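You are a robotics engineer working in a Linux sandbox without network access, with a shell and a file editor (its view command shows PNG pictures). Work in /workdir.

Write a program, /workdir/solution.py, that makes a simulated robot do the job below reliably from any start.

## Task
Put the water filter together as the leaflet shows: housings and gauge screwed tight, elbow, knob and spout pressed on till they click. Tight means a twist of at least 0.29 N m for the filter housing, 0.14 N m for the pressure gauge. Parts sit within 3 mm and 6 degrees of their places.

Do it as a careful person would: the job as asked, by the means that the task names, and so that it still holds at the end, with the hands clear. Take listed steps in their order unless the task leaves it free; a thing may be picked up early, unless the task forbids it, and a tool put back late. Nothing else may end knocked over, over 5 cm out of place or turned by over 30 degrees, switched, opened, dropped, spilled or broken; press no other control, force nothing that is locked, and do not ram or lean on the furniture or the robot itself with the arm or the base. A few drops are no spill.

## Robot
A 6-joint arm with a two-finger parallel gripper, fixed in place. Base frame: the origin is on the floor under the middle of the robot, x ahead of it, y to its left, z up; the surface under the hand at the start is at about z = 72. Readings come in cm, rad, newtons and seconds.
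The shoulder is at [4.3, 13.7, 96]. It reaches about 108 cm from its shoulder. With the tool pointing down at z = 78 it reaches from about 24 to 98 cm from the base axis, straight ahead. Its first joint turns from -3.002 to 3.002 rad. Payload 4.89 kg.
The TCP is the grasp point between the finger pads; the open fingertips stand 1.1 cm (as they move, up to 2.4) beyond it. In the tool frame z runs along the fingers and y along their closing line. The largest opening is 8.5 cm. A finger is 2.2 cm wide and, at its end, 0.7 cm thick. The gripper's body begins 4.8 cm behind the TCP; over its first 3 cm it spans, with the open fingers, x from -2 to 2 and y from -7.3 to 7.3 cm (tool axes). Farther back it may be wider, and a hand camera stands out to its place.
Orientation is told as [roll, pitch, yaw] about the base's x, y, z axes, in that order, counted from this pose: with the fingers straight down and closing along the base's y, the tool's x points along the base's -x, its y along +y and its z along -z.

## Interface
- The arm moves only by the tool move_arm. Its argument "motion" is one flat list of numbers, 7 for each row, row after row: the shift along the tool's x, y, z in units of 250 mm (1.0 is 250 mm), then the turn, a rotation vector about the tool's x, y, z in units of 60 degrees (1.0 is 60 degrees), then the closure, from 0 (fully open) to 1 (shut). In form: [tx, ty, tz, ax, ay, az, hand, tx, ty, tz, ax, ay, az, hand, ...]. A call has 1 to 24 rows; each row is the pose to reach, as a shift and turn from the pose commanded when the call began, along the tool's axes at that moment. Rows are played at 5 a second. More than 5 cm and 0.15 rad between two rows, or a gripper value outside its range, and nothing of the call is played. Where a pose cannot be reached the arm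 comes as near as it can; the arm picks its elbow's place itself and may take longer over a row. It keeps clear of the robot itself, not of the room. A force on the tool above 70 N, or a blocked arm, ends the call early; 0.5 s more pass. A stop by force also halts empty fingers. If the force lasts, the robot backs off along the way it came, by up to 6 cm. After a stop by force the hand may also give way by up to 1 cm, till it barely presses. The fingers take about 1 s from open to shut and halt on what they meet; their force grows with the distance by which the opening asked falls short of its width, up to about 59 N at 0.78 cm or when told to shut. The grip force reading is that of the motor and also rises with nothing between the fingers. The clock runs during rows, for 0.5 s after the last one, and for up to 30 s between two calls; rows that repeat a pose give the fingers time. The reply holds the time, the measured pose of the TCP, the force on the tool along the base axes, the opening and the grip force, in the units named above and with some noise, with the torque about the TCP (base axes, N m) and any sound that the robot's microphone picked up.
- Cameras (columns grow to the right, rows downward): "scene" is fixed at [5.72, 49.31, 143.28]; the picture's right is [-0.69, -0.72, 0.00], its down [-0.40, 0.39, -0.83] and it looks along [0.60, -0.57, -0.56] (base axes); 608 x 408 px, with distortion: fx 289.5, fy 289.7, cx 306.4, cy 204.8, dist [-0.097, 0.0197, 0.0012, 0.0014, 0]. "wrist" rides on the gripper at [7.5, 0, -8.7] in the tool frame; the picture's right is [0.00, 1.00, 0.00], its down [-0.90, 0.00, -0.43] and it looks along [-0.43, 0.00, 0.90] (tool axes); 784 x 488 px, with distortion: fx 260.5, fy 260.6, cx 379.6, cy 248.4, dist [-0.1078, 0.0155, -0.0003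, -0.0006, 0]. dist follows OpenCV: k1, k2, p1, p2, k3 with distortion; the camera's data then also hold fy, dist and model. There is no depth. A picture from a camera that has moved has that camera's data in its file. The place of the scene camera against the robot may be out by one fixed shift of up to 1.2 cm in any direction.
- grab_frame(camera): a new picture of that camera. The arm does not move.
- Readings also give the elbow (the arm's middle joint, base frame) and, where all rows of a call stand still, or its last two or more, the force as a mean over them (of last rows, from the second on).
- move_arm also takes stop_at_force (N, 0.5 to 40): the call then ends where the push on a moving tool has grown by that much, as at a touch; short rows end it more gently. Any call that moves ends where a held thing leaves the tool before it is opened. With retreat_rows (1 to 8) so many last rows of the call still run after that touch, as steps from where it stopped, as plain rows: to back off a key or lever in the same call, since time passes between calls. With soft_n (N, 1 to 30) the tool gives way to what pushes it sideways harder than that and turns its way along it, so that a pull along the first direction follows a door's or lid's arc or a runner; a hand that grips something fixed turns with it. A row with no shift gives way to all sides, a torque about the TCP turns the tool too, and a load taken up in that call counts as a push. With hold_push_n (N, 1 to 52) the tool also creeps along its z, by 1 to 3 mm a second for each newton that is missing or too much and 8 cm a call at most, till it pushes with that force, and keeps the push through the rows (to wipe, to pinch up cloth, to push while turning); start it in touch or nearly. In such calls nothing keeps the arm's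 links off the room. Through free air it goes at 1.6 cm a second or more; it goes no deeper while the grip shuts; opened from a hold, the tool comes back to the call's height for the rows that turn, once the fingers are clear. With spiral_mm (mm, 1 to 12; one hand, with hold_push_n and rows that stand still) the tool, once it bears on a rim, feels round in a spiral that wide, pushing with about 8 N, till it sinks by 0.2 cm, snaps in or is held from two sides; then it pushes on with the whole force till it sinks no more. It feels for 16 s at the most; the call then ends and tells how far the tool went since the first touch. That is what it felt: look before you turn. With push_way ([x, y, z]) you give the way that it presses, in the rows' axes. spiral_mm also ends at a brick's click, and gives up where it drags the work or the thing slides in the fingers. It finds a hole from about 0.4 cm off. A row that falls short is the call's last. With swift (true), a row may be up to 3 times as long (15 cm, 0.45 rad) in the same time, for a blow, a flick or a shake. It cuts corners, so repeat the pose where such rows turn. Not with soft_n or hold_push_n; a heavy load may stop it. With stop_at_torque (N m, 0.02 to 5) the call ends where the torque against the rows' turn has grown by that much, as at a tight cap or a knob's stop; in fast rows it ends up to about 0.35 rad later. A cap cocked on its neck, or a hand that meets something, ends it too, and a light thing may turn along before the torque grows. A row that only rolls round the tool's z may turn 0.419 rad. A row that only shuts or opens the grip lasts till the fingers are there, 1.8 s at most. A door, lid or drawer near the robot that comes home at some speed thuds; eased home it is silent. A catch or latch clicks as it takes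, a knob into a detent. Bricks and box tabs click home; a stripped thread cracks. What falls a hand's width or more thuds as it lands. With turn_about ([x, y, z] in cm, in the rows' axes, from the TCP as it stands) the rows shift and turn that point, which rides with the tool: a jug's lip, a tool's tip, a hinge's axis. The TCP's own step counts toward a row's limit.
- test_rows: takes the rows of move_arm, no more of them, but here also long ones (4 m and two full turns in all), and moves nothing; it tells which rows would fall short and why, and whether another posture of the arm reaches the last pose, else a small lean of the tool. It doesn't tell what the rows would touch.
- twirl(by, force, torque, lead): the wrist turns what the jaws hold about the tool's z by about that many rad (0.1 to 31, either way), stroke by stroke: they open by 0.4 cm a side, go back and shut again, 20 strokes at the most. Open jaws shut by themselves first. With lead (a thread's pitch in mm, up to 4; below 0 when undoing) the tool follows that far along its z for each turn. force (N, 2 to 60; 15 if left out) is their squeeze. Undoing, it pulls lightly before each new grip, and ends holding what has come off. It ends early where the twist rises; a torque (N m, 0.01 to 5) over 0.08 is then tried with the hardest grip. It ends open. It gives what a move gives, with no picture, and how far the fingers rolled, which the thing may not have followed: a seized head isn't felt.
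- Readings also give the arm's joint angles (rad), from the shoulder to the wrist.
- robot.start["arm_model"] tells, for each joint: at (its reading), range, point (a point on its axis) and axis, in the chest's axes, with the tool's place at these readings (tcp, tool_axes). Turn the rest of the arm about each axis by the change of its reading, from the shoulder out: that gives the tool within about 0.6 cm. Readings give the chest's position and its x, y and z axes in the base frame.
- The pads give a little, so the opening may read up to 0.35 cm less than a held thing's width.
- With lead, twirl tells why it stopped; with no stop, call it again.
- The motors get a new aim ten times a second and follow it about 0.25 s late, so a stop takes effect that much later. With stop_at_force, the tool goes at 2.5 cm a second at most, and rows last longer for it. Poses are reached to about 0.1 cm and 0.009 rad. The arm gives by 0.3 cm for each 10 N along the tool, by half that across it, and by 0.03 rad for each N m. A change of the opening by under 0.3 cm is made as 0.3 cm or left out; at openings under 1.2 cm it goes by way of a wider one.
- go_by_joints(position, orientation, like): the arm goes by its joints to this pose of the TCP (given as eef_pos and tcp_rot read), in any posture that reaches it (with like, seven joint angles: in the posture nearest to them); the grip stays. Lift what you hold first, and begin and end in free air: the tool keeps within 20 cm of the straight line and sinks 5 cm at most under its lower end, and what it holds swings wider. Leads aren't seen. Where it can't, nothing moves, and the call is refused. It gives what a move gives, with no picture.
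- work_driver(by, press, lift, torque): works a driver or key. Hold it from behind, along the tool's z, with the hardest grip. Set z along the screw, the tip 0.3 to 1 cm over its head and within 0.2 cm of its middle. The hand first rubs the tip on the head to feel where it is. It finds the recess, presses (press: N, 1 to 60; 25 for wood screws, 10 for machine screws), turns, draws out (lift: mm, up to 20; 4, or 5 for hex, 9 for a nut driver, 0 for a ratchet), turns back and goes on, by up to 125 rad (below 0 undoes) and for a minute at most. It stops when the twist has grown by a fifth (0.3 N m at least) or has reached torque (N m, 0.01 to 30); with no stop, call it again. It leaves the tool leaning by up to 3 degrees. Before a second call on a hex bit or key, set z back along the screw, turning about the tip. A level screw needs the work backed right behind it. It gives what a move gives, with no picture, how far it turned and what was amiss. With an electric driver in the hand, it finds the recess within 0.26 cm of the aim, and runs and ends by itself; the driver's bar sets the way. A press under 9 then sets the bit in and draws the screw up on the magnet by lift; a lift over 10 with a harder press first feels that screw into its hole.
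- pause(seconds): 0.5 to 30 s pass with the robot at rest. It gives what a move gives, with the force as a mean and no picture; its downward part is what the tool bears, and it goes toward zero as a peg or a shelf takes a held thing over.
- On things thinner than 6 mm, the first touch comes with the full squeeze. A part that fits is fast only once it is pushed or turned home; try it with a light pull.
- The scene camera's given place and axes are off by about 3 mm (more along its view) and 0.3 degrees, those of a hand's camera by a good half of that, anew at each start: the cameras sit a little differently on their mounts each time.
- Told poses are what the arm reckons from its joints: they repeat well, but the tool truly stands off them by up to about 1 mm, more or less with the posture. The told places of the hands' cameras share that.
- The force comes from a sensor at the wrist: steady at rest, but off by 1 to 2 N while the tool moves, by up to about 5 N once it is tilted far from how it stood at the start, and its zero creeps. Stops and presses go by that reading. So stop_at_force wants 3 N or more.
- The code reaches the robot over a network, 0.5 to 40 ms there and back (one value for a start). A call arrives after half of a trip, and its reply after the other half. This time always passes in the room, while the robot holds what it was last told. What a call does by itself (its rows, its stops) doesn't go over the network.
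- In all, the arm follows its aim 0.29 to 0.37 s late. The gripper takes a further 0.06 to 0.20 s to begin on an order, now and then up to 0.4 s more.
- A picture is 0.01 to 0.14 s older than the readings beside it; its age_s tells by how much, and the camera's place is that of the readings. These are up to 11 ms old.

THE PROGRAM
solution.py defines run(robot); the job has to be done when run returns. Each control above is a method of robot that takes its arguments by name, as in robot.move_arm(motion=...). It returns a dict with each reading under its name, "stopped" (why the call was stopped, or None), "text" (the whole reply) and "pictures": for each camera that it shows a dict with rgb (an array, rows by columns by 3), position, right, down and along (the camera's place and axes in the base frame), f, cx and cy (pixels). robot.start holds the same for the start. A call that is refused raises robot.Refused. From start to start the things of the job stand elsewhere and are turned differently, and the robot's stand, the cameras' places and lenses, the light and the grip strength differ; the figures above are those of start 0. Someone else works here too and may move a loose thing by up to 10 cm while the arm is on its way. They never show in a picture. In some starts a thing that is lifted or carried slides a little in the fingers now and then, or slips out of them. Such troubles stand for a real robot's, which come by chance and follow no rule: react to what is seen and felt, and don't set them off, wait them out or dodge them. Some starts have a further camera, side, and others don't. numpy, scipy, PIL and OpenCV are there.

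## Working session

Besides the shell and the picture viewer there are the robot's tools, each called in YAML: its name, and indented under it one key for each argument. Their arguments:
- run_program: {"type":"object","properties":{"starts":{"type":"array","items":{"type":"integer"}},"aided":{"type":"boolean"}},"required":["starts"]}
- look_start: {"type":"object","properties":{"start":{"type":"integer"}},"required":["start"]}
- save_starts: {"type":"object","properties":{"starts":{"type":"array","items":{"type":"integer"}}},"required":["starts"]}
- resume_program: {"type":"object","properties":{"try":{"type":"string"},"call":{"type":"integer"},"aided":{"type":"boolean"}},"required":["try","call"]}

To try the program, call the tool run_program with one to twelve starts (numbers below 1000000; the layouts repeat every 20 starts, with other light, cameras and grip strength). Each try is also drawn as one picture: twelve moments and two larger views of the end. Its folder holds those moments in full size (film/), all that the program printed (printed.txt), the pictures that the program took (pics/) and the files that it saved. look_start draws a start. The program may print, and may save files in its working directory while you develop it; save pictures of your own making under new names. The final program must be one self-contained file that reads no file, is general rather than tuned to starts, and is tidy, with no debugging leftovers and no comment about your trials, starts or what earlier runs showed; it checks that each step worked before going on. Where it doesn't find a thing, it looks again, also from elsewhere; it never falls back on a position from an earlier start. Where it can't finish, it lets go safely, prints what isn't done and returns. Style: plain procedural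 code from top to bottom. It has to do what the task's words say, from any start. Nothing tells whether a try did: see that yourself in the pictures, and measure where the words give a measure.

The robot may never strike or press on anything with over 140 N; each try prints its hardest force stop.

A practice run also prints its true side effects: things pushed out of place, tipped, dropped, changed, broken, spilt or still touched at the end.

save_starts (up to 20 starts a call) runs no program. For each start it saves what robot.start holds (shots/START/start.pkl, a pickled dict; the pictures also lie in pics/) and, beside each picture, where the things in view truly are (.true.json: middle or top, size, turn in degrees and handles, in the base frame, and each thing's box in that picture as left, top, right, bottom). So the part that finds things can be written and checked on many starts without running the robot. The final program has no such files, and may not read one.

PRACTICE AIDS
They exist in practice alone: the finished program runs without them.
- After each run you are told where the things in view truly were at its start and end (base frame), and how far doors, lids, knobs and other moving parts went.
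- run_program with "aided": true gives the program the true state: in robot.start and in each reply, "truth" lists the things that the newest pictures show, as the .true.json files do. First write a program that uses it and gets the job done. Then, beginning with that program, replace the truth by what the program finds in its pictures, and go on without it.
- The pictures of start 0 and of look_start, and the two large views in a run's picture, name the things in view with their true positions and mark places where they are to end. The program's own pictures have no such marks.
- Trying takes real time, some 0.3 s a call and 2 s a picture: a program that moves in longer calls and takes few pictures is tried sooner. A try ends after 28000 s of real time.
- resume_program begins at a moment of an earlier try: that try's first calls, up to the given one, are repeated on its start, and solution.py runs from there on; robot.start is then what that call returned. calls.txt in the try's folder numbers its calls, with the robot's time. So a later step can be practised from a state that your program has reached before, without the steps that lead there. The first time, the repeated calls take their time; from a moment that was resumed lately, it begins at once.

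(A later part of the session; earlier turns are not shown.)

```bash
cd /workdir && cat src/a_geometry* src/b_arm* src/c_vision*
```

```text
"""Puts the water filter together. Lengths are in cm, angles in rad, poses are 4 x 4 matrices."""
from functools import lru_cache
from itertools import product
from types import SimpleNamespace

import cv2
import numpy as np
from scipy.ndimage import gaussian_filter1d, map_coordinates
from scipy.spatial.transform import Rotation

# ---------------------------------------------------------------- geometry

X, Y, Z = np.eye(3)
DEG = np.pi / 180
YAWS = np.arange(24) * 15 * DEG


def shift(x=0.0, y=0.0, z=0.0):
    pose = np.eye(4)
    pose[:3, 3] = x, y, z
    return pose


def turn(vector):
    pose = np.eye(4)
    pose[:3, :3] = Rotation.from_rotvec(vector).as_matrix()
    return pose


def about(point, vector):
    return shift(*point) @ turn(vector) @ shift(*-np.asarray(point))


def apply(pose, points):
    return np.asarray(points) @ pose[:3, :3].T + pose[:3, 3]


def unit(vectors):
    return vectors / np.maximum(np.linalg.norm(vectors, axis=-1, keepdims=True), 1e-9)


def wrap(angle):
    return (angle + np.pi) % (2 * np.pi) - np.pi


def ramp(value, low, high):
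    return np.clip((value - low) / (high - low), 0, 1)


def heading(pose):
    return np.arctan2(pose[1, 0], pose[0, 0])


def grid(*axes):
    return np.stack(np.meshgrid(*axes, indexing="ij"), -1).astype(float)


def circle(count):
    angles = np.arange(count) * 2 * np.pi / count
    return np.c_[np.cos(angles), np.sin(angles), np.zeros(count)]


# A solid is a pose and half sizes: (radius, half length) for a rod, three of them for a block.

def rod(start, end, radius):
    start, end = np.array(start, float), np.array(end, float)
    pose = shift(*(start + end) / 2)
    pose[:3, :3] = Rotation.align_vectors([unit(end - start)], [Z])[0].as_matrix()
    return pose, np.array([radius, np.linalg.norm(end - start) / 2])


def post(radius, foot, top, x=0.0, y=0.0):
    return rod((x, y, foot), (x, y, top), radius)


def block(low, high):
    low, high = np.array(low, float), np.array(high, float)
    return shift(*(low + high) / 2), (high - low) / 2


def tube(points, radius):
    return [rod(a, b, radius) for a, b in zip(points, points[1:])]


def placed(pose, solids):
    return [(pose @ own, half) for own, half in solids]


def distance(points, solids, limit=12.0):
    """Signed distance from each point to the nearest solid, up to the limit."""
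    nearest = np.full(points.shape[:-1], limit)
    low, high = points.reshape(-1, 3).min(0), points.reshape(-1, 3).max(0)
    for pose, half in solids:
        if np.linalg.norm(pose[:3, 3] - pose[:3, 3].clip(low, high)) > np.linalg.norm(half) + limit:
            continue
        x, y, z = np.moveaxis(abs((points - pose[:3, 3]) @ pose[:3, :3]), -1, 0)
        over = [np.hypot(x, y) - half[0]] if len(half) == 2 else [x - half[0], y - half[1]]
        over.append(z - half[-1])
        outside = np.sqrt(sum(np.maximum(gap, 0) ** 2 for gap in over))
        nearest = np.minimum(nearest, outside + np.minimum(np.maximum.reduce(over), 0))
    return nearest


def corners(solid, count=16):
    pose, half = solid
    if len(half) == 3:
        return apply(pose, np.array(list(product((-1, 0, 1), repeat=3))) * half)
    return apply(pose, np.vstack([circle(count) * half[0] + end * half[1] * Z for end in (-1, 0, 1)]))


def outline_points(solids):
    return np.vstack([corners(solid) for solid in solids])


# ---------------------------------------------------------------- the things

TABLE = 72.0
TABLE_WIDTH, TABLE_DEPTH = 96.3, 79.0
LEAFLET_WIDTH, LEAFLET_DEPTH, LEAFLET_HEIGHT, LEAFLET_LEAN = 42.0, 19.3, 26.5, 15.0

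# The base and the trays are described with x to the back, y to the left and true heights.
NECKS = [(2.7, 8.8), (2.7, 0.0), (2.7, -8.8)]
PORTS = {"elbow": (-4.5, 11.2), "gauge": (-4.5, 4.4), "knob": (-4.5, -4.4), "spout": (-4.5, -11.2)}
BASE_TOP, NECK_TOP, SPIGOT_TOP, FLANGE_TOP, STUD_TOP = 75.5, 77.0, 78.8, 75.8, 76.9
BASE_BODY = [block((-7, -14, TABLE), (7, 14, BASE_TOP))]
BASE_STUDS = [post(0.5, BASE_TOP, STUD_TOP, *port) for port in PORTS.values()]
BASE_NECKS = [post(radius, BASE_TOP, top, *neck) for neck in NECKS
              for radius, top in ((2.25, NECK_TOP), (0.6, SPIGOT_TOP))]
BASE_MARKS = ([post(1.09, BASE_TOP - 0.02, BASE_TOP + 0.05, *port) for port in PORTS.values()]
              + [post(0.278, SPIGOT_TOP, SPIGOT_TOP + 0.02, *neck) for neck in NECKS])
TRAY = [block((-15, -11.5, TABLE), (15, 11.5, 72.6))]
TRAY += [block((x - 0.4, -11.5, TABLE), (x + 0.4, 11.5, 73.5)) for x in (-14.6, 14.6)]
TRAY += [block((-15, y - 0.4, TABLE), (15, y + 0.4, 73.5)) for y in (-11.1, 11.1)]
TRAY_PEGS = [post(0.5, TABLE, 73.9, x, y) for x, y in ((-1.3, 5.4), (-1.3, -7.6), (-8.3, 5.4))]

# A part has its origin in the middle of its mouth, z along its axis and x toward its outlet.
HOOK = [np.array([2.75 - 2.75 * np.cos(a), 0, 10.5 + 2.75 * np.sin(a)]) for a in np.linspace(0, np.pi, 9)]
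RING = [point * 2.65 + 0.25 * Z for point in circle(16)]
CARTRIDGES = ["sediment", "carbon", "softener"]
PRESSED = ["knob", "elbow", "spout"]
SHAPES = {
    "seal": tube(RING + RING[:1], 0.25),
    "housing": [post(2.8, 0, 12.9)],
    "gauge": [post(2.0, 1.4, 3.4), post(0.85, 0, 1.4)],
    "knob": [post(1.5, 0, 2.2)],
    "elbow": [post(1.0, 0, 3.2), rod((0, 0, 2.4), (2.0, 0, 2.4), 0.75)],
    "spout": [post(1.1, 0, 2.6)] + tube([2.6 * Z] + HOOK + [HOOK[-1] - 0.8 * Z], 0.5),
    **{kind: [post(1.95, 0, 10.5)] for kind in CARTRIDGES},
}


def step_of(kind, place, height, yaw=0.0):
    return SimpleNamespace(kind=kind, place=place, home=shift(*place, height) @ turn(yaw * Z))


# The leaflet's steps in their order, each with the pose on the base where the part ends.
STEPS = [step_of("seal", neck, BASE_TOP) for neck in NECKS]
STEPS += [step_of(kind, neck, 77.05) for kind, neck in zip(CARTRIDGES, NECKS)]
STEPS += [step_of("housing", neck, 76.0) for neck in NECKS]
STEPS += [step_of(kind, PORTS[kind], FLANGE_TOP, yaw)
          for kind, yaw in (("gauge", 0), ("knob", 0), ("elbow", np.pi / 2), ("spout", np.pi))]

# Heights of a part's mouth: where it first meets the base or what is on it, and where it comes to rest by itself.
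ENTRY = {"housing": 87.6, **dict.fromkeys(["seal"] + CARTRIDGES, SPIGOT_TOP), **dict.fromkeys(PORTS, STUD_TOP)}
LANDING = {"seal": 77.1, "housing": 76.9, "gauge": 76.5, **dict.fromkeys(PRESSED, 75.9),
           **dict.fromkeys(CARTRIDGES, 77.05)}
PARKED_LEAN = turn(4 * DEG * Y)

# What the program knows of the arm and of the room at this moment.
arm = SimpleNamespace()
world = SimpleNamespace()


def solids_of(parts):
    return [solid for part in parts for solid in placed(part.pose, SHAPES[part.kind])]


def middle(kind):
    points = outline_points(SHAPES[kind])
    return (points.min(0) + points.max(0)) / 2


def centre(part):
    return apply(part.pose, middle(part.kind))


def base_solids():
    return placed(world.base, BASE_BODY + BASE_NECKS + BASE_STUDS)


def seat_pose(step, height, yaw=0.0):
    return world.base @ shift(z=height - step.home[2, 3]) @ step.home @ turn(yaw * Z)


def fitted():
    return [SimpleNamespace(kind=step.kind, pose=world.base @ step.home) for step in world.done]


# ---------------------------------------------------------------- the arm's shape and reach

SHOULDER = np.array([6.0, 0.0, 96.0])
UPPER_ARM, FOREARM, SIDE_OFFSET, WRIST_LINK, WRIST_TO_TCP = 42.5, 39.2, 13.3, 10.0, 24.2
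ROLL_LIMIT = 2.98
FULL_OPENING = 8.5
DOWN = np.diag([-1.0, 1.0, -1.0, 1.0])


def tip_depth(opening):
    """How far the fingertips stand beyond the TCP."""
    return 1.1 + 5.7 * (np.sqrt(1 - ((opening / 2 - 0.5) / 5.7) ** 2) - 0.755)


@lru_cache(maxsize=None)
def hand_spheres(opening):
    """Rows of x, y, z and radius in the tool frame: fingers first, then the body and the camera."""
    tip, inner = tip_depth(opening), opening / 2
    finger = [(x, inner + y, tip, 0) for x in (-1.1, 0, 1.1) for y in (0, 0.7)]
    for back, radius in ((0.4, 0.38), (0.95, 0.45), (1.55, 0.54), (2.25, 0.63), (3.0, 0.7)):
        finger += [(x * (1.1 - radius), inner + radius, tip - back, radius) for x in (-1, 0, 1)]
    joint = np.array([inner + 2.3, tip - 4.9])
    knuckle = np.array([5.45 + 0.15 * opening, -6.75 - 0.38 * opening])
    for y, z in [(inner + 1.2, tip - 4.0), *np.linspace(joint, knuckle, 4)]:
        finger += [(x, y, z, 0.9) for x in (-0.45, 0.45)]
    for y, z in np.linspace((inner + 0.9, tip - 5.2), (1.3, -8.0), 3):
        finger += [(x, y, z, 1.0) for x in (-1, 1)]
    body = [(0, y, z, 2.0) for y in (-1.8, 0, 1.8) for z in (-6.8, -9.2)]
    body += [(x, y, -11.3, 1.0) for x, y, _ in circle(12) * 2.75]
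    body += [(0, 0, z, 4.0) for z in (-14.5, -17.5, -21.0, -24.2)]
    body += [(x, y, z, 0.7) for x in (6.8, 9.3) for y in (-0.7, 0.7) for z in (-8.8, -11.1)]
    body += [(8.0, 0, -10.0, 1.6), (5.0, 0, -12.0, 1.3), (-4.4, 0, -9.5, 1.3), (-4.4, 0, -11.7, 1.3)]
    body += [(-5.25, y, z, 0.5) for y in (-0.85, 0.85) for z in (-8.65, -10.6, -12.55)]
    return np.array(finger + [(x, -y, z, r) for x, y, z, r in finger] + body, float)


def posture(poses):
    """Inverse kinematics of the elbow-up posture: reachability, joint angles and spheres on the arm."""
    wrist = poses[:, :3, 3] - WRIST_TO_TCP * poses[:, :3, 2] - SHOULDER
    span = np.maximum(np.hypot(wrist[:, 0], wrist[:, 1]), SIDE_OFFSET + 1)
    pan = np.arctan2(wrist[:, 1], wrist[:, 0]) - np.arcsin(SIDE_OFFSET / span)
    ahead, left = np.c_[np.cos(pan), np.sin(pan), 0 * pan], np.c_[-np.sin(pan), np.cos(pan), 0 * pan]
    local = np.stack([ahead, left, 0 * ahead + Z], 1) @ (poses @ DOWN)[:, :3, :3]
    pitch, roll = np.arctan2(local[:, 0, 2], local[:, 2, 2]), -np.arctan2(local[:, 1, 0], local[:, 1, 1])
    out = np.sqrt(span ** 2 - SIDE_OFFSET ** 2) - WRIST_LINK * np.cos(pitch)
    rise = wrist[:, 2] + WRIST_LINK * np.sin(pitch)
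    bend = np.arccos(np.clip((out ** 2 + rise ** 2 - UPPER_ARM ** 2 - FOREARM ** 2) / (2 * UPPER_ARM * FOREARM), -1, 1))
    lift = np.arctan2(out, rise) - np.arctan2(FOREARM * np.sin(bend), UPPER_ARM + FOREARM * np.cos(bend))
    reachable = (bend > 0.3) & (out > 24) & (abs(roll) < ROLL_LIMIT)
    elbow = SHOULDER + UPPER_ARM * (np.sin(lift)[:, None] * ahead + np.cos(lift)[:, None] * Z)
    joint = SHOULDER + out[:, None] * ahead + rise[:, None] * Z
    links = [elbow + (joint - elbow) * share for share in (0, 0.4, 0.6, 0.8)]
    links += [joint + side * left for side in (-2.0, 2.0, 7.5, SIDE_OFFSET)]
    links.append((joint + SIDE_OFFSET * left + wrist + SHOULDER) / 2)
    return SimpleNamespace(reachable=reachable, pan=pan, bend=bend, roll=roll, links=np.stack(links, 1))


LINK_RADII = np.array([7.0, 4.5, 4.5, 4.5, 4.5, 4.5, 4.5, 4.8, 4.5])


# ---------------------------------------------------------------- pictures

def told_pose(camera):
    pose = shift(*camera["position"])
    pose[:3, :3] = Rotation.from_matrix(np.transpose([camera["right"], camera["down"], camera["along"]])).as_matrix()
    return pose


def make_view(camera, tool, opening):
    """A picture with its camera, and with a mask of the pixels that show the hand."""
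    lens = np.array([[camera["f"], 0, camera["cx"]], [0, camera["fy"], camera["cy"]], [0, 0, 1]])
    view = SimpleNamespace(told=told_pose(camera), tool=tool, rgb=np.array(camera["rgb"]), lens=lens,
                           dist=np.array(camera["dist"]), tones=None, looks={})
    rows, columns = view.rgb.shape[:2]
    pixels = grid(np.arange(1.5, rows, 4), np.arange(1.5, columns, 4))[..., ::-1]
    flat = cv2.undistortPointsIter(pixels.reshape(-1, 1, 2), lens, view.dist, None, None, (3, 30, 1e-6))[:, 0]
    rays = unit(np.c_[flat, np.ones(len(flat))])
    spheres = hand_spheres(round(opening, 1))
    spheres = spheres[(spheres[:, 0] < 3) & (spheres[:, 2] > -11)]
    places = apply(np.linalg.inv(camera_pose(view)) @ tool, spheres[:, :3])
    along = rays @ places.T
    margin = np.where(spheres[:, 3] > 0.8, 0.55, 0.25)
    covered = ((along > 0) & ((places ** 2).sum(1) - along ** 2 < (spheres[:, 3] + margin) ** 2)).any(1)
    view.hand = cv2.resize(covered.reshape(pixels.shape[:2]).astype(np.uint8), (columns, rows))
    view.hand[:3] = view.hand[-3:] = view.hand[:, :3] = view.hand[:, -3:] = 1
    return view


def camera_pose(view):
    return view.told @ world.mount


def pixels_of(view, local):
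    """Pixels of points given in the camera's frame; far outside the picture for those out of its field."""
    depth = np.maximum(local[..., 2], 1e-3)
    x, y = local[..., 0] / depth, local[..., 1] / depth
    k1, k2, p1, p2, k3 = view.dist
    square = x * x + y * y
    scale = 1 + square * (k1 + square * (k2 + square * k3))
    bent = np.stack([x * scale + 2 * p1 * x * y + p2 * (square + 2 * x * x),
                     y * scale + p1 * (square + 2 * y * y) + 2 * p2 * x * y], -1)
    bent = np.where(square[..., None] < 5, bent, 2 * unit(np.stack([x, y], -1)))
    return bent * np.diag(view.lens)[:2] + view.lens[:2, 2]


def project(view, points):
    return pixels_of(view, apply(np.linalg.inv(camera_pose(view)), points))


def sample(image, pixels, outside=0.0):
    return map_coordinates(image, [pixels[..., 1], pixels[..., 0]], output=np.float32, order=1, cval=outside)


def seen_values(view, image, points):
    pixels = project(view, points)
    return sample(image, pixels)[sample(view.hand, pixels, 1) == 0]


def channels(view):
    return np.moveaxis(cv2.GaussianBlur(view.rgb.astype(np.float32), (0, 0), 0.6) + 8, -1, 0)


def raw_tones(view):
    """Log brightness, redness and blueness of each pixel."""
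    red, green, blue = np.log(channels(view))
    return (red + green + blue) / 3, red - green, blue - green


def learn_colour_cast(views):
    """The bare front of the table serves as the grey card."""
    points = grid(np.arange(37, 50), np.arange(-30, 30), [TABLE])
    world.cast = [np.median(np.concatenate([seen_values(view, raw_tones(view)[i], points) for view in views]))
                  for i in (1, 2)]


def tones(view):
    """The raw tones against those of the table."""
    if view.tones is None:
        light, red, blue = raw_tones(view)
        level = np.percentile(seen_values(view, light, grid(np.arange(35, 100), np.arange(-45, 45), [TABLE])), 45)
        view.tones = [light - level] + [cv2.GaussianBlur(tone - cast, (0, 0), 0.8)
                                        for tone, cast in zip((red, blue), world.cast)]
        view.colours = channels(view) / np.exp(level + np.insert(world.cast, 1, 0)).astype(np.float32)[:, None, None]
    return view.tones


def colours(view):
    """Red, green and blue, scaled so that the table is about 1 in each."""
    tones(view)
    return view.colours


def surroundings(light, size=31):
    small = cv2.resize(np.clip(128 + 80 * light, 0, 255).astype(np.uint8), None, fx=0.25, fy=0.25)
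    return (cv2.resize(cv2.medianBlur(small, size), light.shape[::-1]).astype(np.float32) - 128) / 80


def likeness(view, kind):
    """How much each pixel looks like a thing of that kind, from 0 to 1. The view keeps the last few of these."""
    if kind not in view.looks:
        light, red, blue = tones(view)
        plain = 1 - ramp(np.hypot(red, blue), 0.2, 0.35)
        dark = ramp(-light, 0.4, 0.85) * plain
        white = ramp(light - surroundings(light), 0.0, 0.25) * ramp(blue - red, -0.12, -0.04) * ramp(red, -0.1, -0.05)
        if kind == "knob":
            image = ramp(red + 0.7 * blue, 0.25, 0.6)
        elif kind in ("softener", "brass"):
            image = ramp(-blue - 0.5 * red, 0.25, 0.55)
        elif kind == "elbow":
            image = ramp(blue - red, 0.35, 0.75)
        elif kind == "housing":
            image = ramp(-red, 0.015, 0.085) * (1 - ramp(blue - red, 0.45, 0.7))
        elif kind == "tray":
            image = ramp(red - blue + 0.2 * light, -0.05, 0.2) * plain
        elif kind in ("seal", "carbon", "dark"):
            image = dark
        elif kind in ("sediment", "white"):
            image = white
        elif kind == "gauge":
            image = np.maximum(dark, white)
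        elif kind == "spout":
            sheen = light + 3.5 * blue
            image = ramp(sheen - surroundings(sheen, 9), -0.03, 0.22)
        else:
            smooth = cv2.GaussianBlur(light, (0, 0), 0.7)
            slope = np.hypot(*np.gradient(smooth))
            image = ramp(cv2.GaussianBlur(slope, (0, 0), 1.2), 0.008, 0.05)
        view.looks = {**dict(list(view.looks.items())[-3:]), kind: image.astype(np.float32)}
    return view.looks[kind]


def blind_mask(view, solids, margin=2):
    """Pixels that show the hand or one of these solids."""
    mask = np.zeros_like(view.hand)
    for solid in solids:
        cv2.fillConvexPoly(mask, cv2.convexHull(project(view, corners(solid)).round().astype(np.int32)), 1)
    return cv2.dilate(mask, np.ones((2 * margin + 1,) * 2, np.uint8)) | view.hand


def fuse(views, images, masks, points, doubt=0.3):
    """Mean of what the views show at these points in space, and how many views see each of them."""
    total = count = 0
    for view, image, mask in zip(views, images, masks):
        pixels = project(view, points).astype(np.float32)
        free = 1.0 - cv2.remap(mask, pixels, None, cv2.INTER_NEAREST, borderValue=1)
        total = total + free * cv2.remap(image, pixels, None, cv2.INTER_LINEAR)
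        count = count + free
    return (total / (count + doubt)).astype(np.float32), count


# ---------------------------------------------------------------- fitting shapes to edges

def silhouette(solids, eye):
    """Points on the outlines of rods as seen from the eye: places, tangents and the middles of their rods."""
    found = []
    for pose, (radius, half) in solids:
        x, y, z = apply(np.linalg.inv(pose), eye)
        if radius < 0.55 and half > 0.1:
            rims = np.zeros((0, 3))
        else:
            rims = circle(int(12 + 10 * radius))
        for end in (-1, 1):
            edge = rims[(rims @ (x, y, 0) > radius) != (end * z > half)]
            found.append((pose, edge * radius + end * half * Z, np.cross(Z, edge)))
        if np.hypot(x, y) > radius:
            count = int(half / 0.25) + 1
            heights = (np.arange(count) + 0.5) * 2 * half / count - half
            for angle in np.arctan2(y, x) + np.array([-1, 1]) * np.arccos(radius / np.hypot(x, y)):
                side = radius * np.array([np.cos(angle), np.sin(angle), 0])
                found.append((pose, side + heights[:, None] * Z, np.tile(Z, (count, 1))))
    return (np.vstack([apply(pose, points) for pose, points, _ in found]),
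            np.vstack([tangents @ pose[:3, :3].T for pose, _, tangents in found]),
            np.vstack([np.tile(pose[:3, 3], (len(points), 1)) for pose, points, _ in found]))


def outer_edge(view, solids, mask):
    """The stretches of the solids' outline that stand against the background: places, pixels and normals."""
    points, tangents, middles = silhouette(solids, camera_pose(view)[:3, 3])
    pixels = project(view, points)
    normals = unit(project(view, points + 0.01 * tangents) - pixels)[:, ::-1] * (1, -1)
    normals *= np.sign(((pixels - project(view, middles)) * normals).sum(1))[:, None]
    keep = (sample(mask, pixels, 1) == 0) & (sample(mask, pixels + 2 * normals, 1) == 0)
    if len(solids) > 1:
        own = np.zeros_like(mask)
        for solid in solids:
            hull = cv2.convexHull((project(view, corners(solid)) * 16).astype(np.int32))
            cv2.fillConvexPoly(own, hull, 1, shift=4)
        keep &= sample(own, pixels + 2.5 * normals) < 0.5
    return points[keep], pixels[keep], normals[keep]


def find_edges(view, mix, pixels, normals, reach):
    """Offset in pixels to the best edge within reach along each normal, and its weight.

    mix weighs red, green and blue into what falls off outward at the edge; None takes any contrast.
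    """
    steps, spacing = np.linspace(-reach - 2, reach + 2, 41, retstep=True)
    line = pixels[:, None] + steps[None, :, None] * normals[:, None]
    slopes = np.stack([gaussian_filter1d(sample(colour, line), 0.8 / spacing, order=1) / spacing
                       for colour in colours(view)], -1)
    strength = np.linalg.norm(slopes, axis=-1) if mix is None else -slopes @ mix
    rated = np.sqrt(np.maximum(strength, 0)) * (1 - 0.5 * (steps / reach) ** 2)
    best = np.where(abs(steps) <= reach, rated, -9).argmax(1)
    before, peak, after = (strength[np.arange(len(best)), best + i] for i in (-1, 0, 1))
    between = np.clip(0.5 * (before - after) / np.minimum(before - 2 * peak + after, -1e-6), -2, 2)
    return steps[best] + between * spacing, ramp(peak, 0.012, 0.06)


def faces(view, solid):
    """Whether the solid shows; a thin disc is a mark that shows only from its front."""
    pose, half = solid
    return half[-1] > 0.1 or unit(camera_pose(view)[:3, 3] - pose[:3, 3]) @ pose[:3, 2] > 0.25


def fit_shape(cues, pose, views, masks, spread, reach, axes=np.eye(3), calibrate=False):
    """Moves the pose till the outlines lie on edges in all views; returns it and the share of them borne out.

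    A cue is a list of solids and the colour mix of their edge. spread tells how far the pose may be off:
    three shifts and three turns, in the given axes. With calibrate the camera's seat is corrected as well.
    """
    own_pivot = outline_points(cues[0][0]).mean(0)
    stiffness = 1 / np.r_[spread, [0.5, 0.5, 0.5, 0.005, 0.005, 0.005] if calibrate else [1e-6] * 6] ** 2
    moved, support = np.zeros(12), 0.0
    for share in (1, 1, 0.6, 0.4, 0.2, 0, 0):
        pivot, found = apply(pose, own_pivot), []
        for (view, mask), (solids, mix) in product(zip(views, masks), cues):
            solids = [solid for solid in placed(pose, solids) if faces(view, solid)]
            points, pixels, normals = outer_edge(view, solids, mask) if solids else ([], [], [])
            if len(points) < 5:
                continue
            to_camera = np.linalg.inv(camera_pose(view))
            local = apply(to_camera, points)
            scale = view.lens[0, 0] / np.linalg.norm(local, axis=1).mean()
            span = max(share * reach * scale, 1.5 + 0.05 * scale)
            miss, weight = find_edges(view, mix, pixels, normals, span)
            pull = np.stack([((pixels_of(view, local + 0.01 * axis) - pixels) * normals).sum(1) * 100
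                             for axis in (X, Y, Z)], 1)
            true_pull = pull @ to_camera[:3, :3]
            rows = np.c_[true_pull @ axes, np.cross(points - pivot, true_pull) @ axes, -pull, -np.cross(local, pull)]
            hits = weight * np.exp(-0.5 * (miss / (0.4 + 0.04 * scale)) ** 2)
            found.append((rows / span, miss / span, weight, hits))
        if not found:
            return pose, 0.0
        rows, misses, weights, hits = (np.concatenate(item) for item in zip(*found))
        step = np.zeros(12)
        for width in (1, 0.5, 0.3, 0.3):
            trust = weights / (1 + ((misses - rows @ step) / width) ** 2) * (8 if calibrate else 400 / (len(rows) + 50))
            step = np.linalg.solve((rows.T * trust) @ rows + np.diag(stiffness),
                                   (rows.T * trust) @ misses - stiffness * moved)
        moved += step
        pose = shift(*axes @ step[:3]) @ about(pivot, axes @ step[3:6]) @ pose
        if calibrate:
            world.mount = world.mount @ shift(*step[6:9]) @ turn(step[9:])
        support = hits.sum() / (len(hits) + 10)
    return pose, support


def agreement(patches, pose, views, masks):
    """How well the solids, painted in their looks one over the other, match the pictures, against what is around."""
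    inside, around = [], []
    for view, mask in zip(views, masks):
        labels = np.zeros_like(mask)
        for label, (solids, _) in enumerate(patches, 1):
            for solid in placed(pose, solids):
                if faces(view, solid):
                    hull = cv2.convexHull((project(view, corners(solid)) * 16).astype(np.int32))
                    cv2.fillConvexPoly(labels, hull, label, shift=4)
        band = cv2.dilate(labels, np.ones((9, 9), np.uint8)) & ~cv2.dilate(labels, np.ones((3, 3), np.uint8))
        around.append(likeness(view, patches[0][1])[(band > 0) & (labels == 0) & (mask == 0)])
        inside += [likeness(view, look)[(labels == label) & (mask == 0)] for label, (_, look) in enumerate(patches, 1)]
    inside, around = np.concatenate(inside), np.concatenate(around)
    return inside.sum() / (len(inside) + 30) - around.sum() / (len(around) + 30)
```

```bash
cd /workdir && cat src/d_find* src/e_move*
```

```text
# ---------------------------------------------------------------- finding things

CELL = 0.4
UPRIGHT, FLIPPED, LYING = np.eye(4), turn(np.pi * X), turn(np.pi / 2 * X)
RESTS = {
    "seal": [UPRIGHT],
    "housing": [UPRIGHT, LYING],
    "gauge": [UPRIGHT, turn(55 * DEG * X), LYING, FLIPPED],
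    "knob": [UPRIGHT, LYING],
    "elbow": [LYING, LYING.T, UPRIGHT, FLIPPED, turn(65 * DEG * Y)],
    "spout": [LYING, LYING.T],
    **{kind: [UPRIGHT, LYING] for kind in CARTRIDGES},
}
FINDING_ORDER = ["softener", "knob", "elbow", "housing", "carbon", "seal", "sediment", "gauge", "spout"]
KEYED = ("elbow", "spout")
LEAST_MERIT = {"spout": 0.6}
ROUND_AND_STANDING = ["knob", "gauge"] + CARTRIDGES
LIFTS = {"seal": (0.0, 0.6, 1.4, 3.5), "spout": (0.2, 0.9, 3.8)}
SPOUT_PIECES = [slice(0, 1), slice(1, 2), slice(2, 6), slice(6, None)]
DARK, LIGHT = np.array([0, -1.0, 0]), np.array([0, 1.0, 0])
DIAL = [post(1.75, 3.38, 3.4)]
BORES = [post(0.7, 10.48, 10.5), post(0.7, 0.02, 0)]
CUES = {
    "seal": [(SHAPES["seal"], DARK)],
    "housing": [([post(2.7, 0, 12.8)], np.array([-3.5, 2.8, 0.7]))],
    "gauge": [(SHAPES["gauge"][:1], DARK), (DIAL, LIGHT)],
    "knob": [(SHAPES["knob"], np.array([0.3, -1, 0]))],
    "elbow": [(SHAPES["elbow"], np.array([-1.0, 0, 0.3]))],
    "spout": [(SHAPES["spout"], np.array([0.3, -2.2, 2.8]))],
    "sediment": [(SHAPES["sediment"], None), (BORES, DARK)],
    "carbon": [(SHAPES["carbon"], DARK)],
    "softener": [(SHAPES["softener"], np.array([0.25, 0, -1])), (BORES, DARK)],
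}
PATCHES = {kind: [(solids, kind)] for kind, solids in SHAPES.items()}
PATCHES["gauge"] = [(SHAPES["gauge"][:1], "dark"), (DIAL, "white")]


def layer(low, high, height):
    return grid(np.arange(low[0], high[0], CELL), np.arange(low[1], high[1], CELL), [height])[:, :, 0]


def stencil(solids, height, border=1.2):
    """A pattern that answers to the solids' cross-section standing out from what lies around it."""
    reach = (np.ceil((abs(outline_points(solids)[:, :2]).max() + border) / CELL) + 0.01) * CELL
    gap = distance(layer((-reach, -reach), (reach, reach), height), solids)
    inside, around = ramp(-gap, -0.15, 0.15), 1.0 * ((gap > 0.35) & (gap < border))
    return (inside / inside.sum() - around / around.sum()).astype(np.float32)


def respond(image, pattern):
    return cv2.filter2D(image, -1, pattern, borderType=cv2.BORDER_CONSTANT)


def best_cell(scores, points):
    index = np.unravel_index(scores.argmax(), scores.shape)
    return scores[index], points[index].copy()


def find_flat(cues, points):
    """Score and pose of a large thing that stands about square to the robot; a cue is an image, solids and a height."""
    best = []
    for yaw in np.arange(-14, 15, 2) * DEG:
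        scores = sum(respond(image, stencil(placed(turn(yaw * Z), solids), height)) for image, solids, height in cues)
        score, (x, y, _) = best_cell(scores, points)
        best.append((score, shift(x, y) @ turn(yaw * Z)))
    return max(best, key=lambda item: item[0])


def find_base(views):
    points, masks = layer((35, -45), (110, 45), BASE_TOP), [view.hand for view in views]
    image, _ = fuse(views, [np.clip(tones(view)[0], -0.6, 0.6) for view in views], masks, points)
    _, pose = find_flat([(image, BASE_BODY, BASE_TOP), (-0.7 * image, BASE_MARKS[:4], BASE_TOP)], points)
    return fit_base(pose, views, 1.0)[0]


def fit_base(pose, views, reach, hidden=(), calibrate=False):
    """Fits the base by its marks that are still bare and by the parts that cover the others."""
    covered = [step.kind for step in world.done]
    cues = [([mark for mark, kind in zip(BASE_MARKS, [*PORTS, *CARTRIDGES]) if kind not in covered], DARK)]
    cues += [(placed(step.home, solids), mix) for step in world.done if step.kind in PORTS
             for solids, mix in CUES[step.kind]]
    studs = placed(pose, [stud for stud, kind in zip(BASE_STUDS, PORTS) if kind not in covered])
    masks = [blind_mask(view, [*studs, *hidden], 1) for view in views]
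    return fit_shape(cues, pose, views, masks, [1, 1, 1e-4, 1e-5, 1e-5, 0.1], reach, calibrate=calibrate)


def contrast(views, inner, outer):
    """Colour steps between pairs of points, taken over the views that see both; the first tone keeps its sign."""
    total = count = 0
    for view in views:
        a, b = project(view, inner), project(view, outer)
        free = (sample(view.hand, a, 1) == 0) & (sample(view.hand, b, 1) == 0)
        steps = np.stack([sample(tone, a) - sample(tone, b) for tone in tones(view)], -1)
        total = total + (np.clip(steps * (1, 4, 4), -0.5, 0.5) * free[..., None]).sum(-2)
        count = count + free.sum(-1)
    return total / (count[..., None] + 5)


def find_room(views):
    """The table stands in a corner of two walls, and the leaflet leans on the back one."""
    base_x, base_y = world.base[:2, 3]
    lefts = base_y + np.arange(28, 60, 0.25)
    edge = grid(base_x + np.arange(-30, 15), lefts, [TABLE])[:, :, 0].swapaxes(0, 1)
    corner = edge - TABLE_WIDTH * Y
    steps = contrast(views, edge - 0.5 * Y, edge + 0.5 * Y)[:, 0] + contrast(views, corner - 1.5 * Y, corner)[:, 0]
    left = lefts[steps.argmax()]

    slope = np.array([LEAFLET_LEAN, 0, LEAFLET_HEIGHT])
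    feet = grid(base_x + np.arange(4, 20, 0.25), base_y + np.arange(-10, 20, 0.25), [TABLE])
    line = feet + np.linspace(0.03, 0.6, 14)[:, None] * slope
    steps = sum(contrast(views, line + side * (LEAFLET_WIDTH / 2 - 0.3) * Y,
                         line + side * (LEAFLET_WIDTH / 2 + 0.3) * Y)[..., 0] for side in (-1, 1))
    foot, half = best_cell(steps, feet[:, :, 0])[1], LEAFLET_WIDTH / 2
    face = placed(turn(np.arctan2(LEAFLET_LEAN, LEAFLET_HEIGHT) * Y),
                  [block((-0.2, -half, 0), (0.5, half, np.linalg.norm(slope)))])
    world.leaflet = placed(shift(*foot), face + [block((0, -half, 0), (LEAFLET_DEPTH, half, 0.5))])
    back = foot[0] + LEAFLET_DEPTH
    world.low, world.high = np.array([back - TABLE_DEPTH, left - TABLE_WIDTH]), np.array([back, left])


def find_trays(views):
    """One tray lies on each side of the base; the right one has pegs."""
    points = layer(world.low - 3, world.high + 3, TABLE + 1.2)
    masks = [blind_mask(view, world.leaflet + base_solids()) for view in views]
    beige, edges = (fuse(views, [likeness(view, kind) for view in views], masks, points)[0] for kind in ("tray", "edge"))
    world.trays = []
    for side, extras in ((1, []), (-1, TRAY_PEGS)):
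        on_side = (side * (points[..., 1] - world.base[1, 3]) > 0) & (points[..., 1] > world.low[1] + 1)
        cues = [(beige * on_side, TRAY[:1], TABLE + 0.3), (2 * edges * on_side, TRAY[1:], TABLE + 1.2)]
        score, pose = find_flat(cues, points)
        if score > 0.4:
            world.trays.append(placed(pose, TRAY + extras))


def resting(kind, rest, yaw):
    """Pose of a part that rests this way at height zero, with its middle over the origin."""
    pose = turn(yaw * Z) @ rest @ shift(*-middle(kind))
    return shift(z=-outline_points(placed(pose, SHAPES[kind]))[:, 2].min()) @ pose


@lru_cache(maxsize=None)
def stencils(kind, rest_index):
    """For each turn of a resting part: its pose and patterns, each with a height and a look, that must all answer."""
    rest = RESTS[kind][rest_index]
    alike = kind not in KEYED and abs(rest[2, 2]) > 0.9
    full = 2 * np.pi if kind in KEYED + ("gauge",) else np.pi
    found = []
    for yaw in [0.0] if alike else np.arange(0, full, (6 if kind in ("spout", "housing") else 12) * DEG):
        pose = resting(kind, rest, yaw)
        solids = placed(pose, SHAPES[kind])
        top, level = outline_points(solids)[:, 2].max(), solids[0][0][2, 3]
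        if kind == "spout":
            pieces = [(solids[cut], 0.5 if top < 8 else solids[cut][0][0][2, 3], kind) for cut in SPOUT_PIECES]
        elif kind == "gauge" and rest_index == 0:
            pieces = [(placed(pose, DIAL), 3.39, "white"), (solids, level, "gauge")]
        elif kind == "gauge":
            pieces = [(solids[:1], level, "gauge"), (solids[1:], solids[1][0][2, 3], "brass")]
        else:
            pieces = [(solids, height, kind) for height in (top * np.array([0.15, 0.45, 0.75, 0.97]) if top > 8 else [level])]
        found.append((pose, [(round(height, 1), look, stencil(piece, height)) for piece, height, look in pieces]))
    return found


def floor_under(points):
    """Height of the table, of a tray's floor or of the base below each point."""
    level = points * (1, 1, 0) + (TABLE + 0.3) * Z
    on_tray, on_base = (distance(level, solids) < -0.25 for solids in ([tray[0] for tray in world.trays], base_solids()[:1]))
    return np.where(on_base, BASE_TOP, TABLE + 0.6 * on_tray)


def proposals(kind, views, masks, low, high):
    """The likeliest poses of a part of that kind within the bounds, a few for each way it can rest."""
    points = layer(low - 8, high + 8, TABLE)
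    floor = floor_under(points)
    within = ((points[..., :2] >= low) & (points[..., :2] <= high)).all(-1) & (distance(points, world.leaflet) > 1)
    slices, found = {}, []
    for rest_index, lift in product(range(len(RESTS[kind])), LIFTS.get(kind, (0.3, 3.5))):
        allowed = within & ((floor == BASE_TOP) == (lift > 3))
        for pose, patterns in stencils(kind, rest_index) if allowed.any() else []:
            scores = 0
            for height, look, pattern in patterns:
                if (lift + height, look) not in slices:
                    images = [likeness(view, look) for view in views]
                    slices[lift + height, look] = fuse(views, images, masks, points + (lift + height) * Z)[0]
                scores = scores + np.sqrt(np.maximum(respond(slices[lift + height, look], pattern), 0)) / len(patterns)
            scores = scores ** 2 * allowed
            for _ in range(2):
                score, place = best_cell(scores, points)
                scores[np.linalg.norm(points - place, axis=-1) < 4] = 0
                place[2] = TABLE + lift if kind in LIFTS else floor_under(place)
                found.append((score, rest_index, shift(*place) @ pose))
    found.sort(key=lambda item: -item[0])
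    kept = []
    for score, rest_index, pose in found:
        rivals = [other for _, index, other in kept if index == rest_index]
        if score > max(0.4 * found[0][0], 0.05) and len(rivals) < 3 and not any(
                abs(pose - other)[:3, :3].max() < 0.5 and abs(pose - other)[:3, 3].max() < 3 for other in rivals):
            kept.append((score, rest_index, pose))
    return [(score, pose) for score, _, pose in kept]


def hiding(view, targets, solids):
    """Those of the solids that stand between the camera and the target points."""
    eye = camera_pose(view)[:3, 3]
    sight = targets + np.arange(1.5, 25, 0.7)[:, None, None] * unit(eye - targets)
    return [solid for solid in solids if distance(sight, [solid]).min() < 0.2]


def masks_for(part, views, others):
    targets = outline_points(solids_of([part]))
    targets = targets[::len(targets) // 24 + 1]
    return [blind_mask(view, hiding(view, targets, others)) for view in views]


def fit_resting(part, views, others, reach):
    """Fits a part that rests somewhere and rates how well it explains the pictures."""
    masks = masks_for(part, views, others)
    level = abs(part.pose[2, 2]) > 0.99 and part.kind != "spout"
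    height, tilt = (0.3, 0.05) if part.kind == "seal" or not level else (0.04, 0.003)
    part.pose, part.support = fit_shape(CUES[part.kind], part.pose, views, masks, [2, 2, height, tilt, tilt, 0.3], reach)
    part.score = agreement(PATCHES[part.kind], part.pose, views, masks)
    return part.support + part.score


def mouth_evidence(housing, views, masks):
    """Above zero if the housing's mouth is at the end where its pose has it: the open end is the less tinted."""
    redness = []
    for height in (0.0, 12.9):
        values = []
        for view, mask in zip(views, masks):
            points = apply(housing.pose, circle(12) * 1.2 + height * Z)
            if abs(unit(camera_pose(view)[:3, 3] - points[0]) @ housing.pose[:3, 2]) > 0.25:
                pixels = project(view, points)
                values += list(sample(tones(view)[1], pixels)[sample(mask, pixels, 1) == 0])
        if len(values) < 5:
            return 0.0
        redness.append(np.median(values))
    return redness[0] - redness[1]


def borders():
    """The table's open edges and its joints with the walls."""
    (front, right), (back, left) = world.low, world.high
    rim = [(front, right, TABLE), (front, left, TABLE), (back, left, TABLE), (back, right, TABLE)]
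    return tube(rim[:3], 3.5) + tube(rim[2:] + rim[:1], 0.7)


def find_part(kind, views, others, low, high, hints=()):
    """The best part of that kind within the bounds that is none of the others, or None.

    The base, with its marks and shiny studs, is searched only if the part is nowhere else.
    """
    fixed = world.leaflet + base_solids()[1:] + solids_of(others + fitted())
    clutter = borders() if kind == "spout" else []
    for blind in (base_solids()[:1], placed(world.base, BASE_MARKS)):
        masks = [blind_mask(view, fixed + blind, 3) | blind_mask(view, clutter, 1) for view in views]
        found = proposals(kind, views, masks, np.maximum(low, world.low + 1), np.minimum(high, world.high - 1))
        parts = []
        for score, pose in found + [(max([0.3] + [score for score, _ in found]), hint) for hint in hints]:
            part = SimpleNamespace(kind=kind, pose=pose)
            part.merit = score + fit_resting(part, views, fixed + base_solids()[:1], 1.5 if kind == "housing" else 0.8)
            part.merit -= 0.2 * (kind in ROUND_AND_STANDING and part.pose[2, 2] < 0.95)
            parts += [part] if part.merit > LEAST_MERIT.get(kind, 1.0) else []
        if parts:
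            return max(parts, key=lambda part: part.merit)
    return None


# ---------------------------------------------------------------- moving

ROWS_PER_CALL, ROW_SHIFT, ROW_TURN, ROW_ROLL = 24, 4.5, 0.14, 0.4
ABOVE_LOOSE_PARTS = 87.0


class Setback(Exception):
    """Something did not work out; the program recovers and tries the step again."""


def tool_pose(place, spin=0.0, lean=np.zeros(3)):
    return shift(*place) @ turn(lean) @ turn(spin * Z) @ DOWN


def lean_and_spin(pose):
    lean = unit(np.cross(-Z, pose[:3, 2])) * np.arccos(np.clip(-pose[2, 2], -1, 1))
    return lean, heading(turn(-lean) @ pose @ DOWN)


def leg(start, end, step=ROW_SHIFT):
    """Poses on the straight way, with the wrist rolling the way round that its joint allows."""
    (lean, spin), (end_lean, end_spin) = lean_and_spin(start), lean_and_spin(end)
    joints = posture(np.array([start, end]))
    sweep = np.diff(joints.pan - joints.roll)[0]
    sweep += wrap(end_spin - spin - sweep)
    way, tilt = end[:3, 3] - start[:3, 3], end_lean - lean
    count = int(max(np.linalg.norm(way) / step, (np.linalg.norm(tilt) + abs(sweep)) / ROW_TURN)) + 1
    return np.array([tool_pose(start[:3, 3] + share * way, spin + share * sweep, lean + share * tilt)
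                     for share in np.arange(1, count + 1) / count])


def note(reply):
    arm.reply = reply
    arm.measured = shift(*reply["eef_pos"]) @ turn(Rotation.from_euler("xyz", reply["tcp_rot"]).as_rotvec()) @ DOWN
    arm.heard += str(reply.get("heard", ""))
    return reply


def holding():
    return arm.reply["gripper_width"] > arm.opening + 0.12


def play(poses, **limits):
    """Sends the poses as rows. Returns whether they ran to their end, or False if one of the limits ended them."""
    for first in range(0, len(poses), ROWS_PER_CALL):
        chunk = np.array(poses[first:first + ROWS_PER_CALL])
        steps = np.linalg.inv(arm.pose) @ chunk
        rows = np.c_[steps[:, :3, 3] / 25, Rotation.from_matrix(steps[:, :3, :3]).as_rotvec() / (np.pi / 3),
                     np.full(len(steps), 1 - arm.opening / FULL_OPENING)]
        reply = note(arm.robot.move_arm(motion=rows.ravel().tolist(), **limits))
        fell_short = "out of reach" in reply["text"]
        arm.pose = arm.measured if reply["stopped"] or fell_short or "spiral_mm" in limits else chunk[-1]
        if arm.held and not holding():
            arm.held = None
            raise Setback("the part slipped out of the fingers")
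        if "left the tool" in (reply["stopped"] or ""):
            return play(leg(arm.pose, poses[-1], 1.0), **limits)
        if fell_short or (reply["stopped"] and not limits):
            raise Setback(reply["stopped"] or "a pose was out of reach")
        if reply["stopped"]:
            return False
    return True


def move(goal, step=ROW_SHIFT):
    play(leg(arm.pose, goal, step))


def settle(goal):
    """Goes to a pose in free air and takes out what the arm stands off it."""
    play([*leg(arm.pose, goal), goal])
    if np.linalg.norm(arm.measured[:3, 3] - goal[:3, 3]) > 0.1 or abs(arm.measured - goal)[:3, :3].max() > 0.01:
        arm.pose = arm.measured
        play([*leg(arm.pose, goal), goal])


def feel(goal, force=4.0, step=0.15):
    """Moves gently toward the goal. Returns whether the tool met something on the way."""
    return not play(leg(arm.pose, goal, step), stop_at_force=force)


def upward_force():
    return arm.reply["contact_force"][2]


def ease_off(zero, rest):
    """Rises till the tool presses down with no more than the given force."""
    if upward_force() - zero > rest + 1.5:
        move(shift(z=0.03 * (upward_force() - zero - rest)) @ arm.pose)


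def set_opening(opening):
    if abs(opening - arm.opening) > 0.01:
        arm.opening = opening
        play([arm.pose])


def floors():
    return [block((*world.low, 0), (*world.high, TABLE))] + [tray[0] for tray in world.trays] + base_solids()[:1]


def obstacles(but=None):
    (front, right), (back, left) = world.low, world.high
    walls = [block((front - 50, right - 20, 0), (back + 20, right + 0.7, 200)),
             block((back - 0.3, right, 0), (back + 20, left + 50, 200))]
    parts = [part for part in world.parts if part is not but and part is not arm.held]
    return (walls + world.leaflet + [solid for tray in world.trays for solid in tray[1:]] + base_solids()[1:]
            + solids_of(parts + [part for part in fitted() if part.kind not in ["seal"]]))


def moving_spheres(opening, part=None):
    """Spheres on the hand and points on the part that it holds, in the tool frame."""
    load = outline_points(placed(part.grip, SHAPES[part.kind])) if part else np.zeros((0, 3))
    load = load[::len(load) // 150 + 1]
    return np.vstack([hand_spheres(round(opening, 1)), np.c_[load, np.zeros(len(load))]])


def places_of(spheres, poses):
    return np.einsum("nij,kj->nki", poses[:, :3, :3], spheres[:, :3]) + poses[:, None, :3, 3]


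def clearance(poses, spheres, solids):
    """For each pose the least gap between the arm and the solids; far below zero where it is out of reach."""
    joints = posture(poses)
    gaps = np.c_[distance(places_of(spheres, poses), solids, 7.0) - spheres[:, 3],
                 distance(joints.links, solids) - LINK_RADII - 1]
    return np.where(joints.reachable, gaps.min(1), -9)


def routes(start, goal):
    """Lists of waypoints: first the plain ways over the top, then roundabout ones."""
    yield [goal]
    for height, pull in product((91, 95, 99, 103, 107), (0, 6, 14)):
        yield [shift(*max(height - end[2, 3], 0) * Z - pull * unit((end[:3, 3] - SHOULDER) * (1, 1, 0))) @ end
               for end in (start, goal)] + [goal]
    chance = np.random.default_rng(0)
    for _ in range(200):
        up, down = (shift(*chance.uniform((-6, -4, 0), (1, 6, 16)) * (chance.random() < 0.5 or Z)) for _ in range(2))
        hub = tool_pose(chance.uniform((50, -15, 96), (75, 25, 112)), chance.uniform(-2, 2))
        yield [up @ start, hub, down @ goal, goal]


def travel(goal):
    """Goes to the goal by the cheapest of the routes that keep clear of all that is known."""
    spheres, solids = moving_spheres(arm.reply["gripper_width"], arm.held), obstacles() + floors()
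    least = min(0.8, clearance(np.array([arm.pose, goal]), spheres, solids).min() - 0.15)
    best_cost, best = np.inf, None
    for index, route in enumerate(routes(arm.pose, goal)):
        if best and index > 15:
            break
        poses = np.vstack([[arm.pose]] + [leg(a, b, 1.5) for a, b in zip([arm.pose] + route, route)])
        steps, joints = np.diff(poses[:, :3, 3], axis=0), posture(poses)
        low = (places_of(spheres, poses)[1:, :, 2] - spheres[:, 3]).min(1) < ABOVE_LOOSE_PARTS
        cost = np.linalg.norm(steps, axis=1).sum() + 3 * np.linalg.norm(steps[low, :2], axis=1).sum()
        if cost < best_cost and joints.reachable[1:].all() and abs(np.diff(joints.roll)).max() < 1:
            gaps = clearance(poses[1:], spheres, solids)
            cost += 6 * np.maximum(2.5 - gaps, 0).sum()
            if cost < best_cost and gaps.min() > max(least, -1):
                best_cost, best = cost, route
    if best is None:
        raise Setback("no clear way was found")
    for waypoint in best[:-1]:
        if abs(waypoint - arm.pose).max() > 0.01:
            move(waypoint)
    settle(goal)
```

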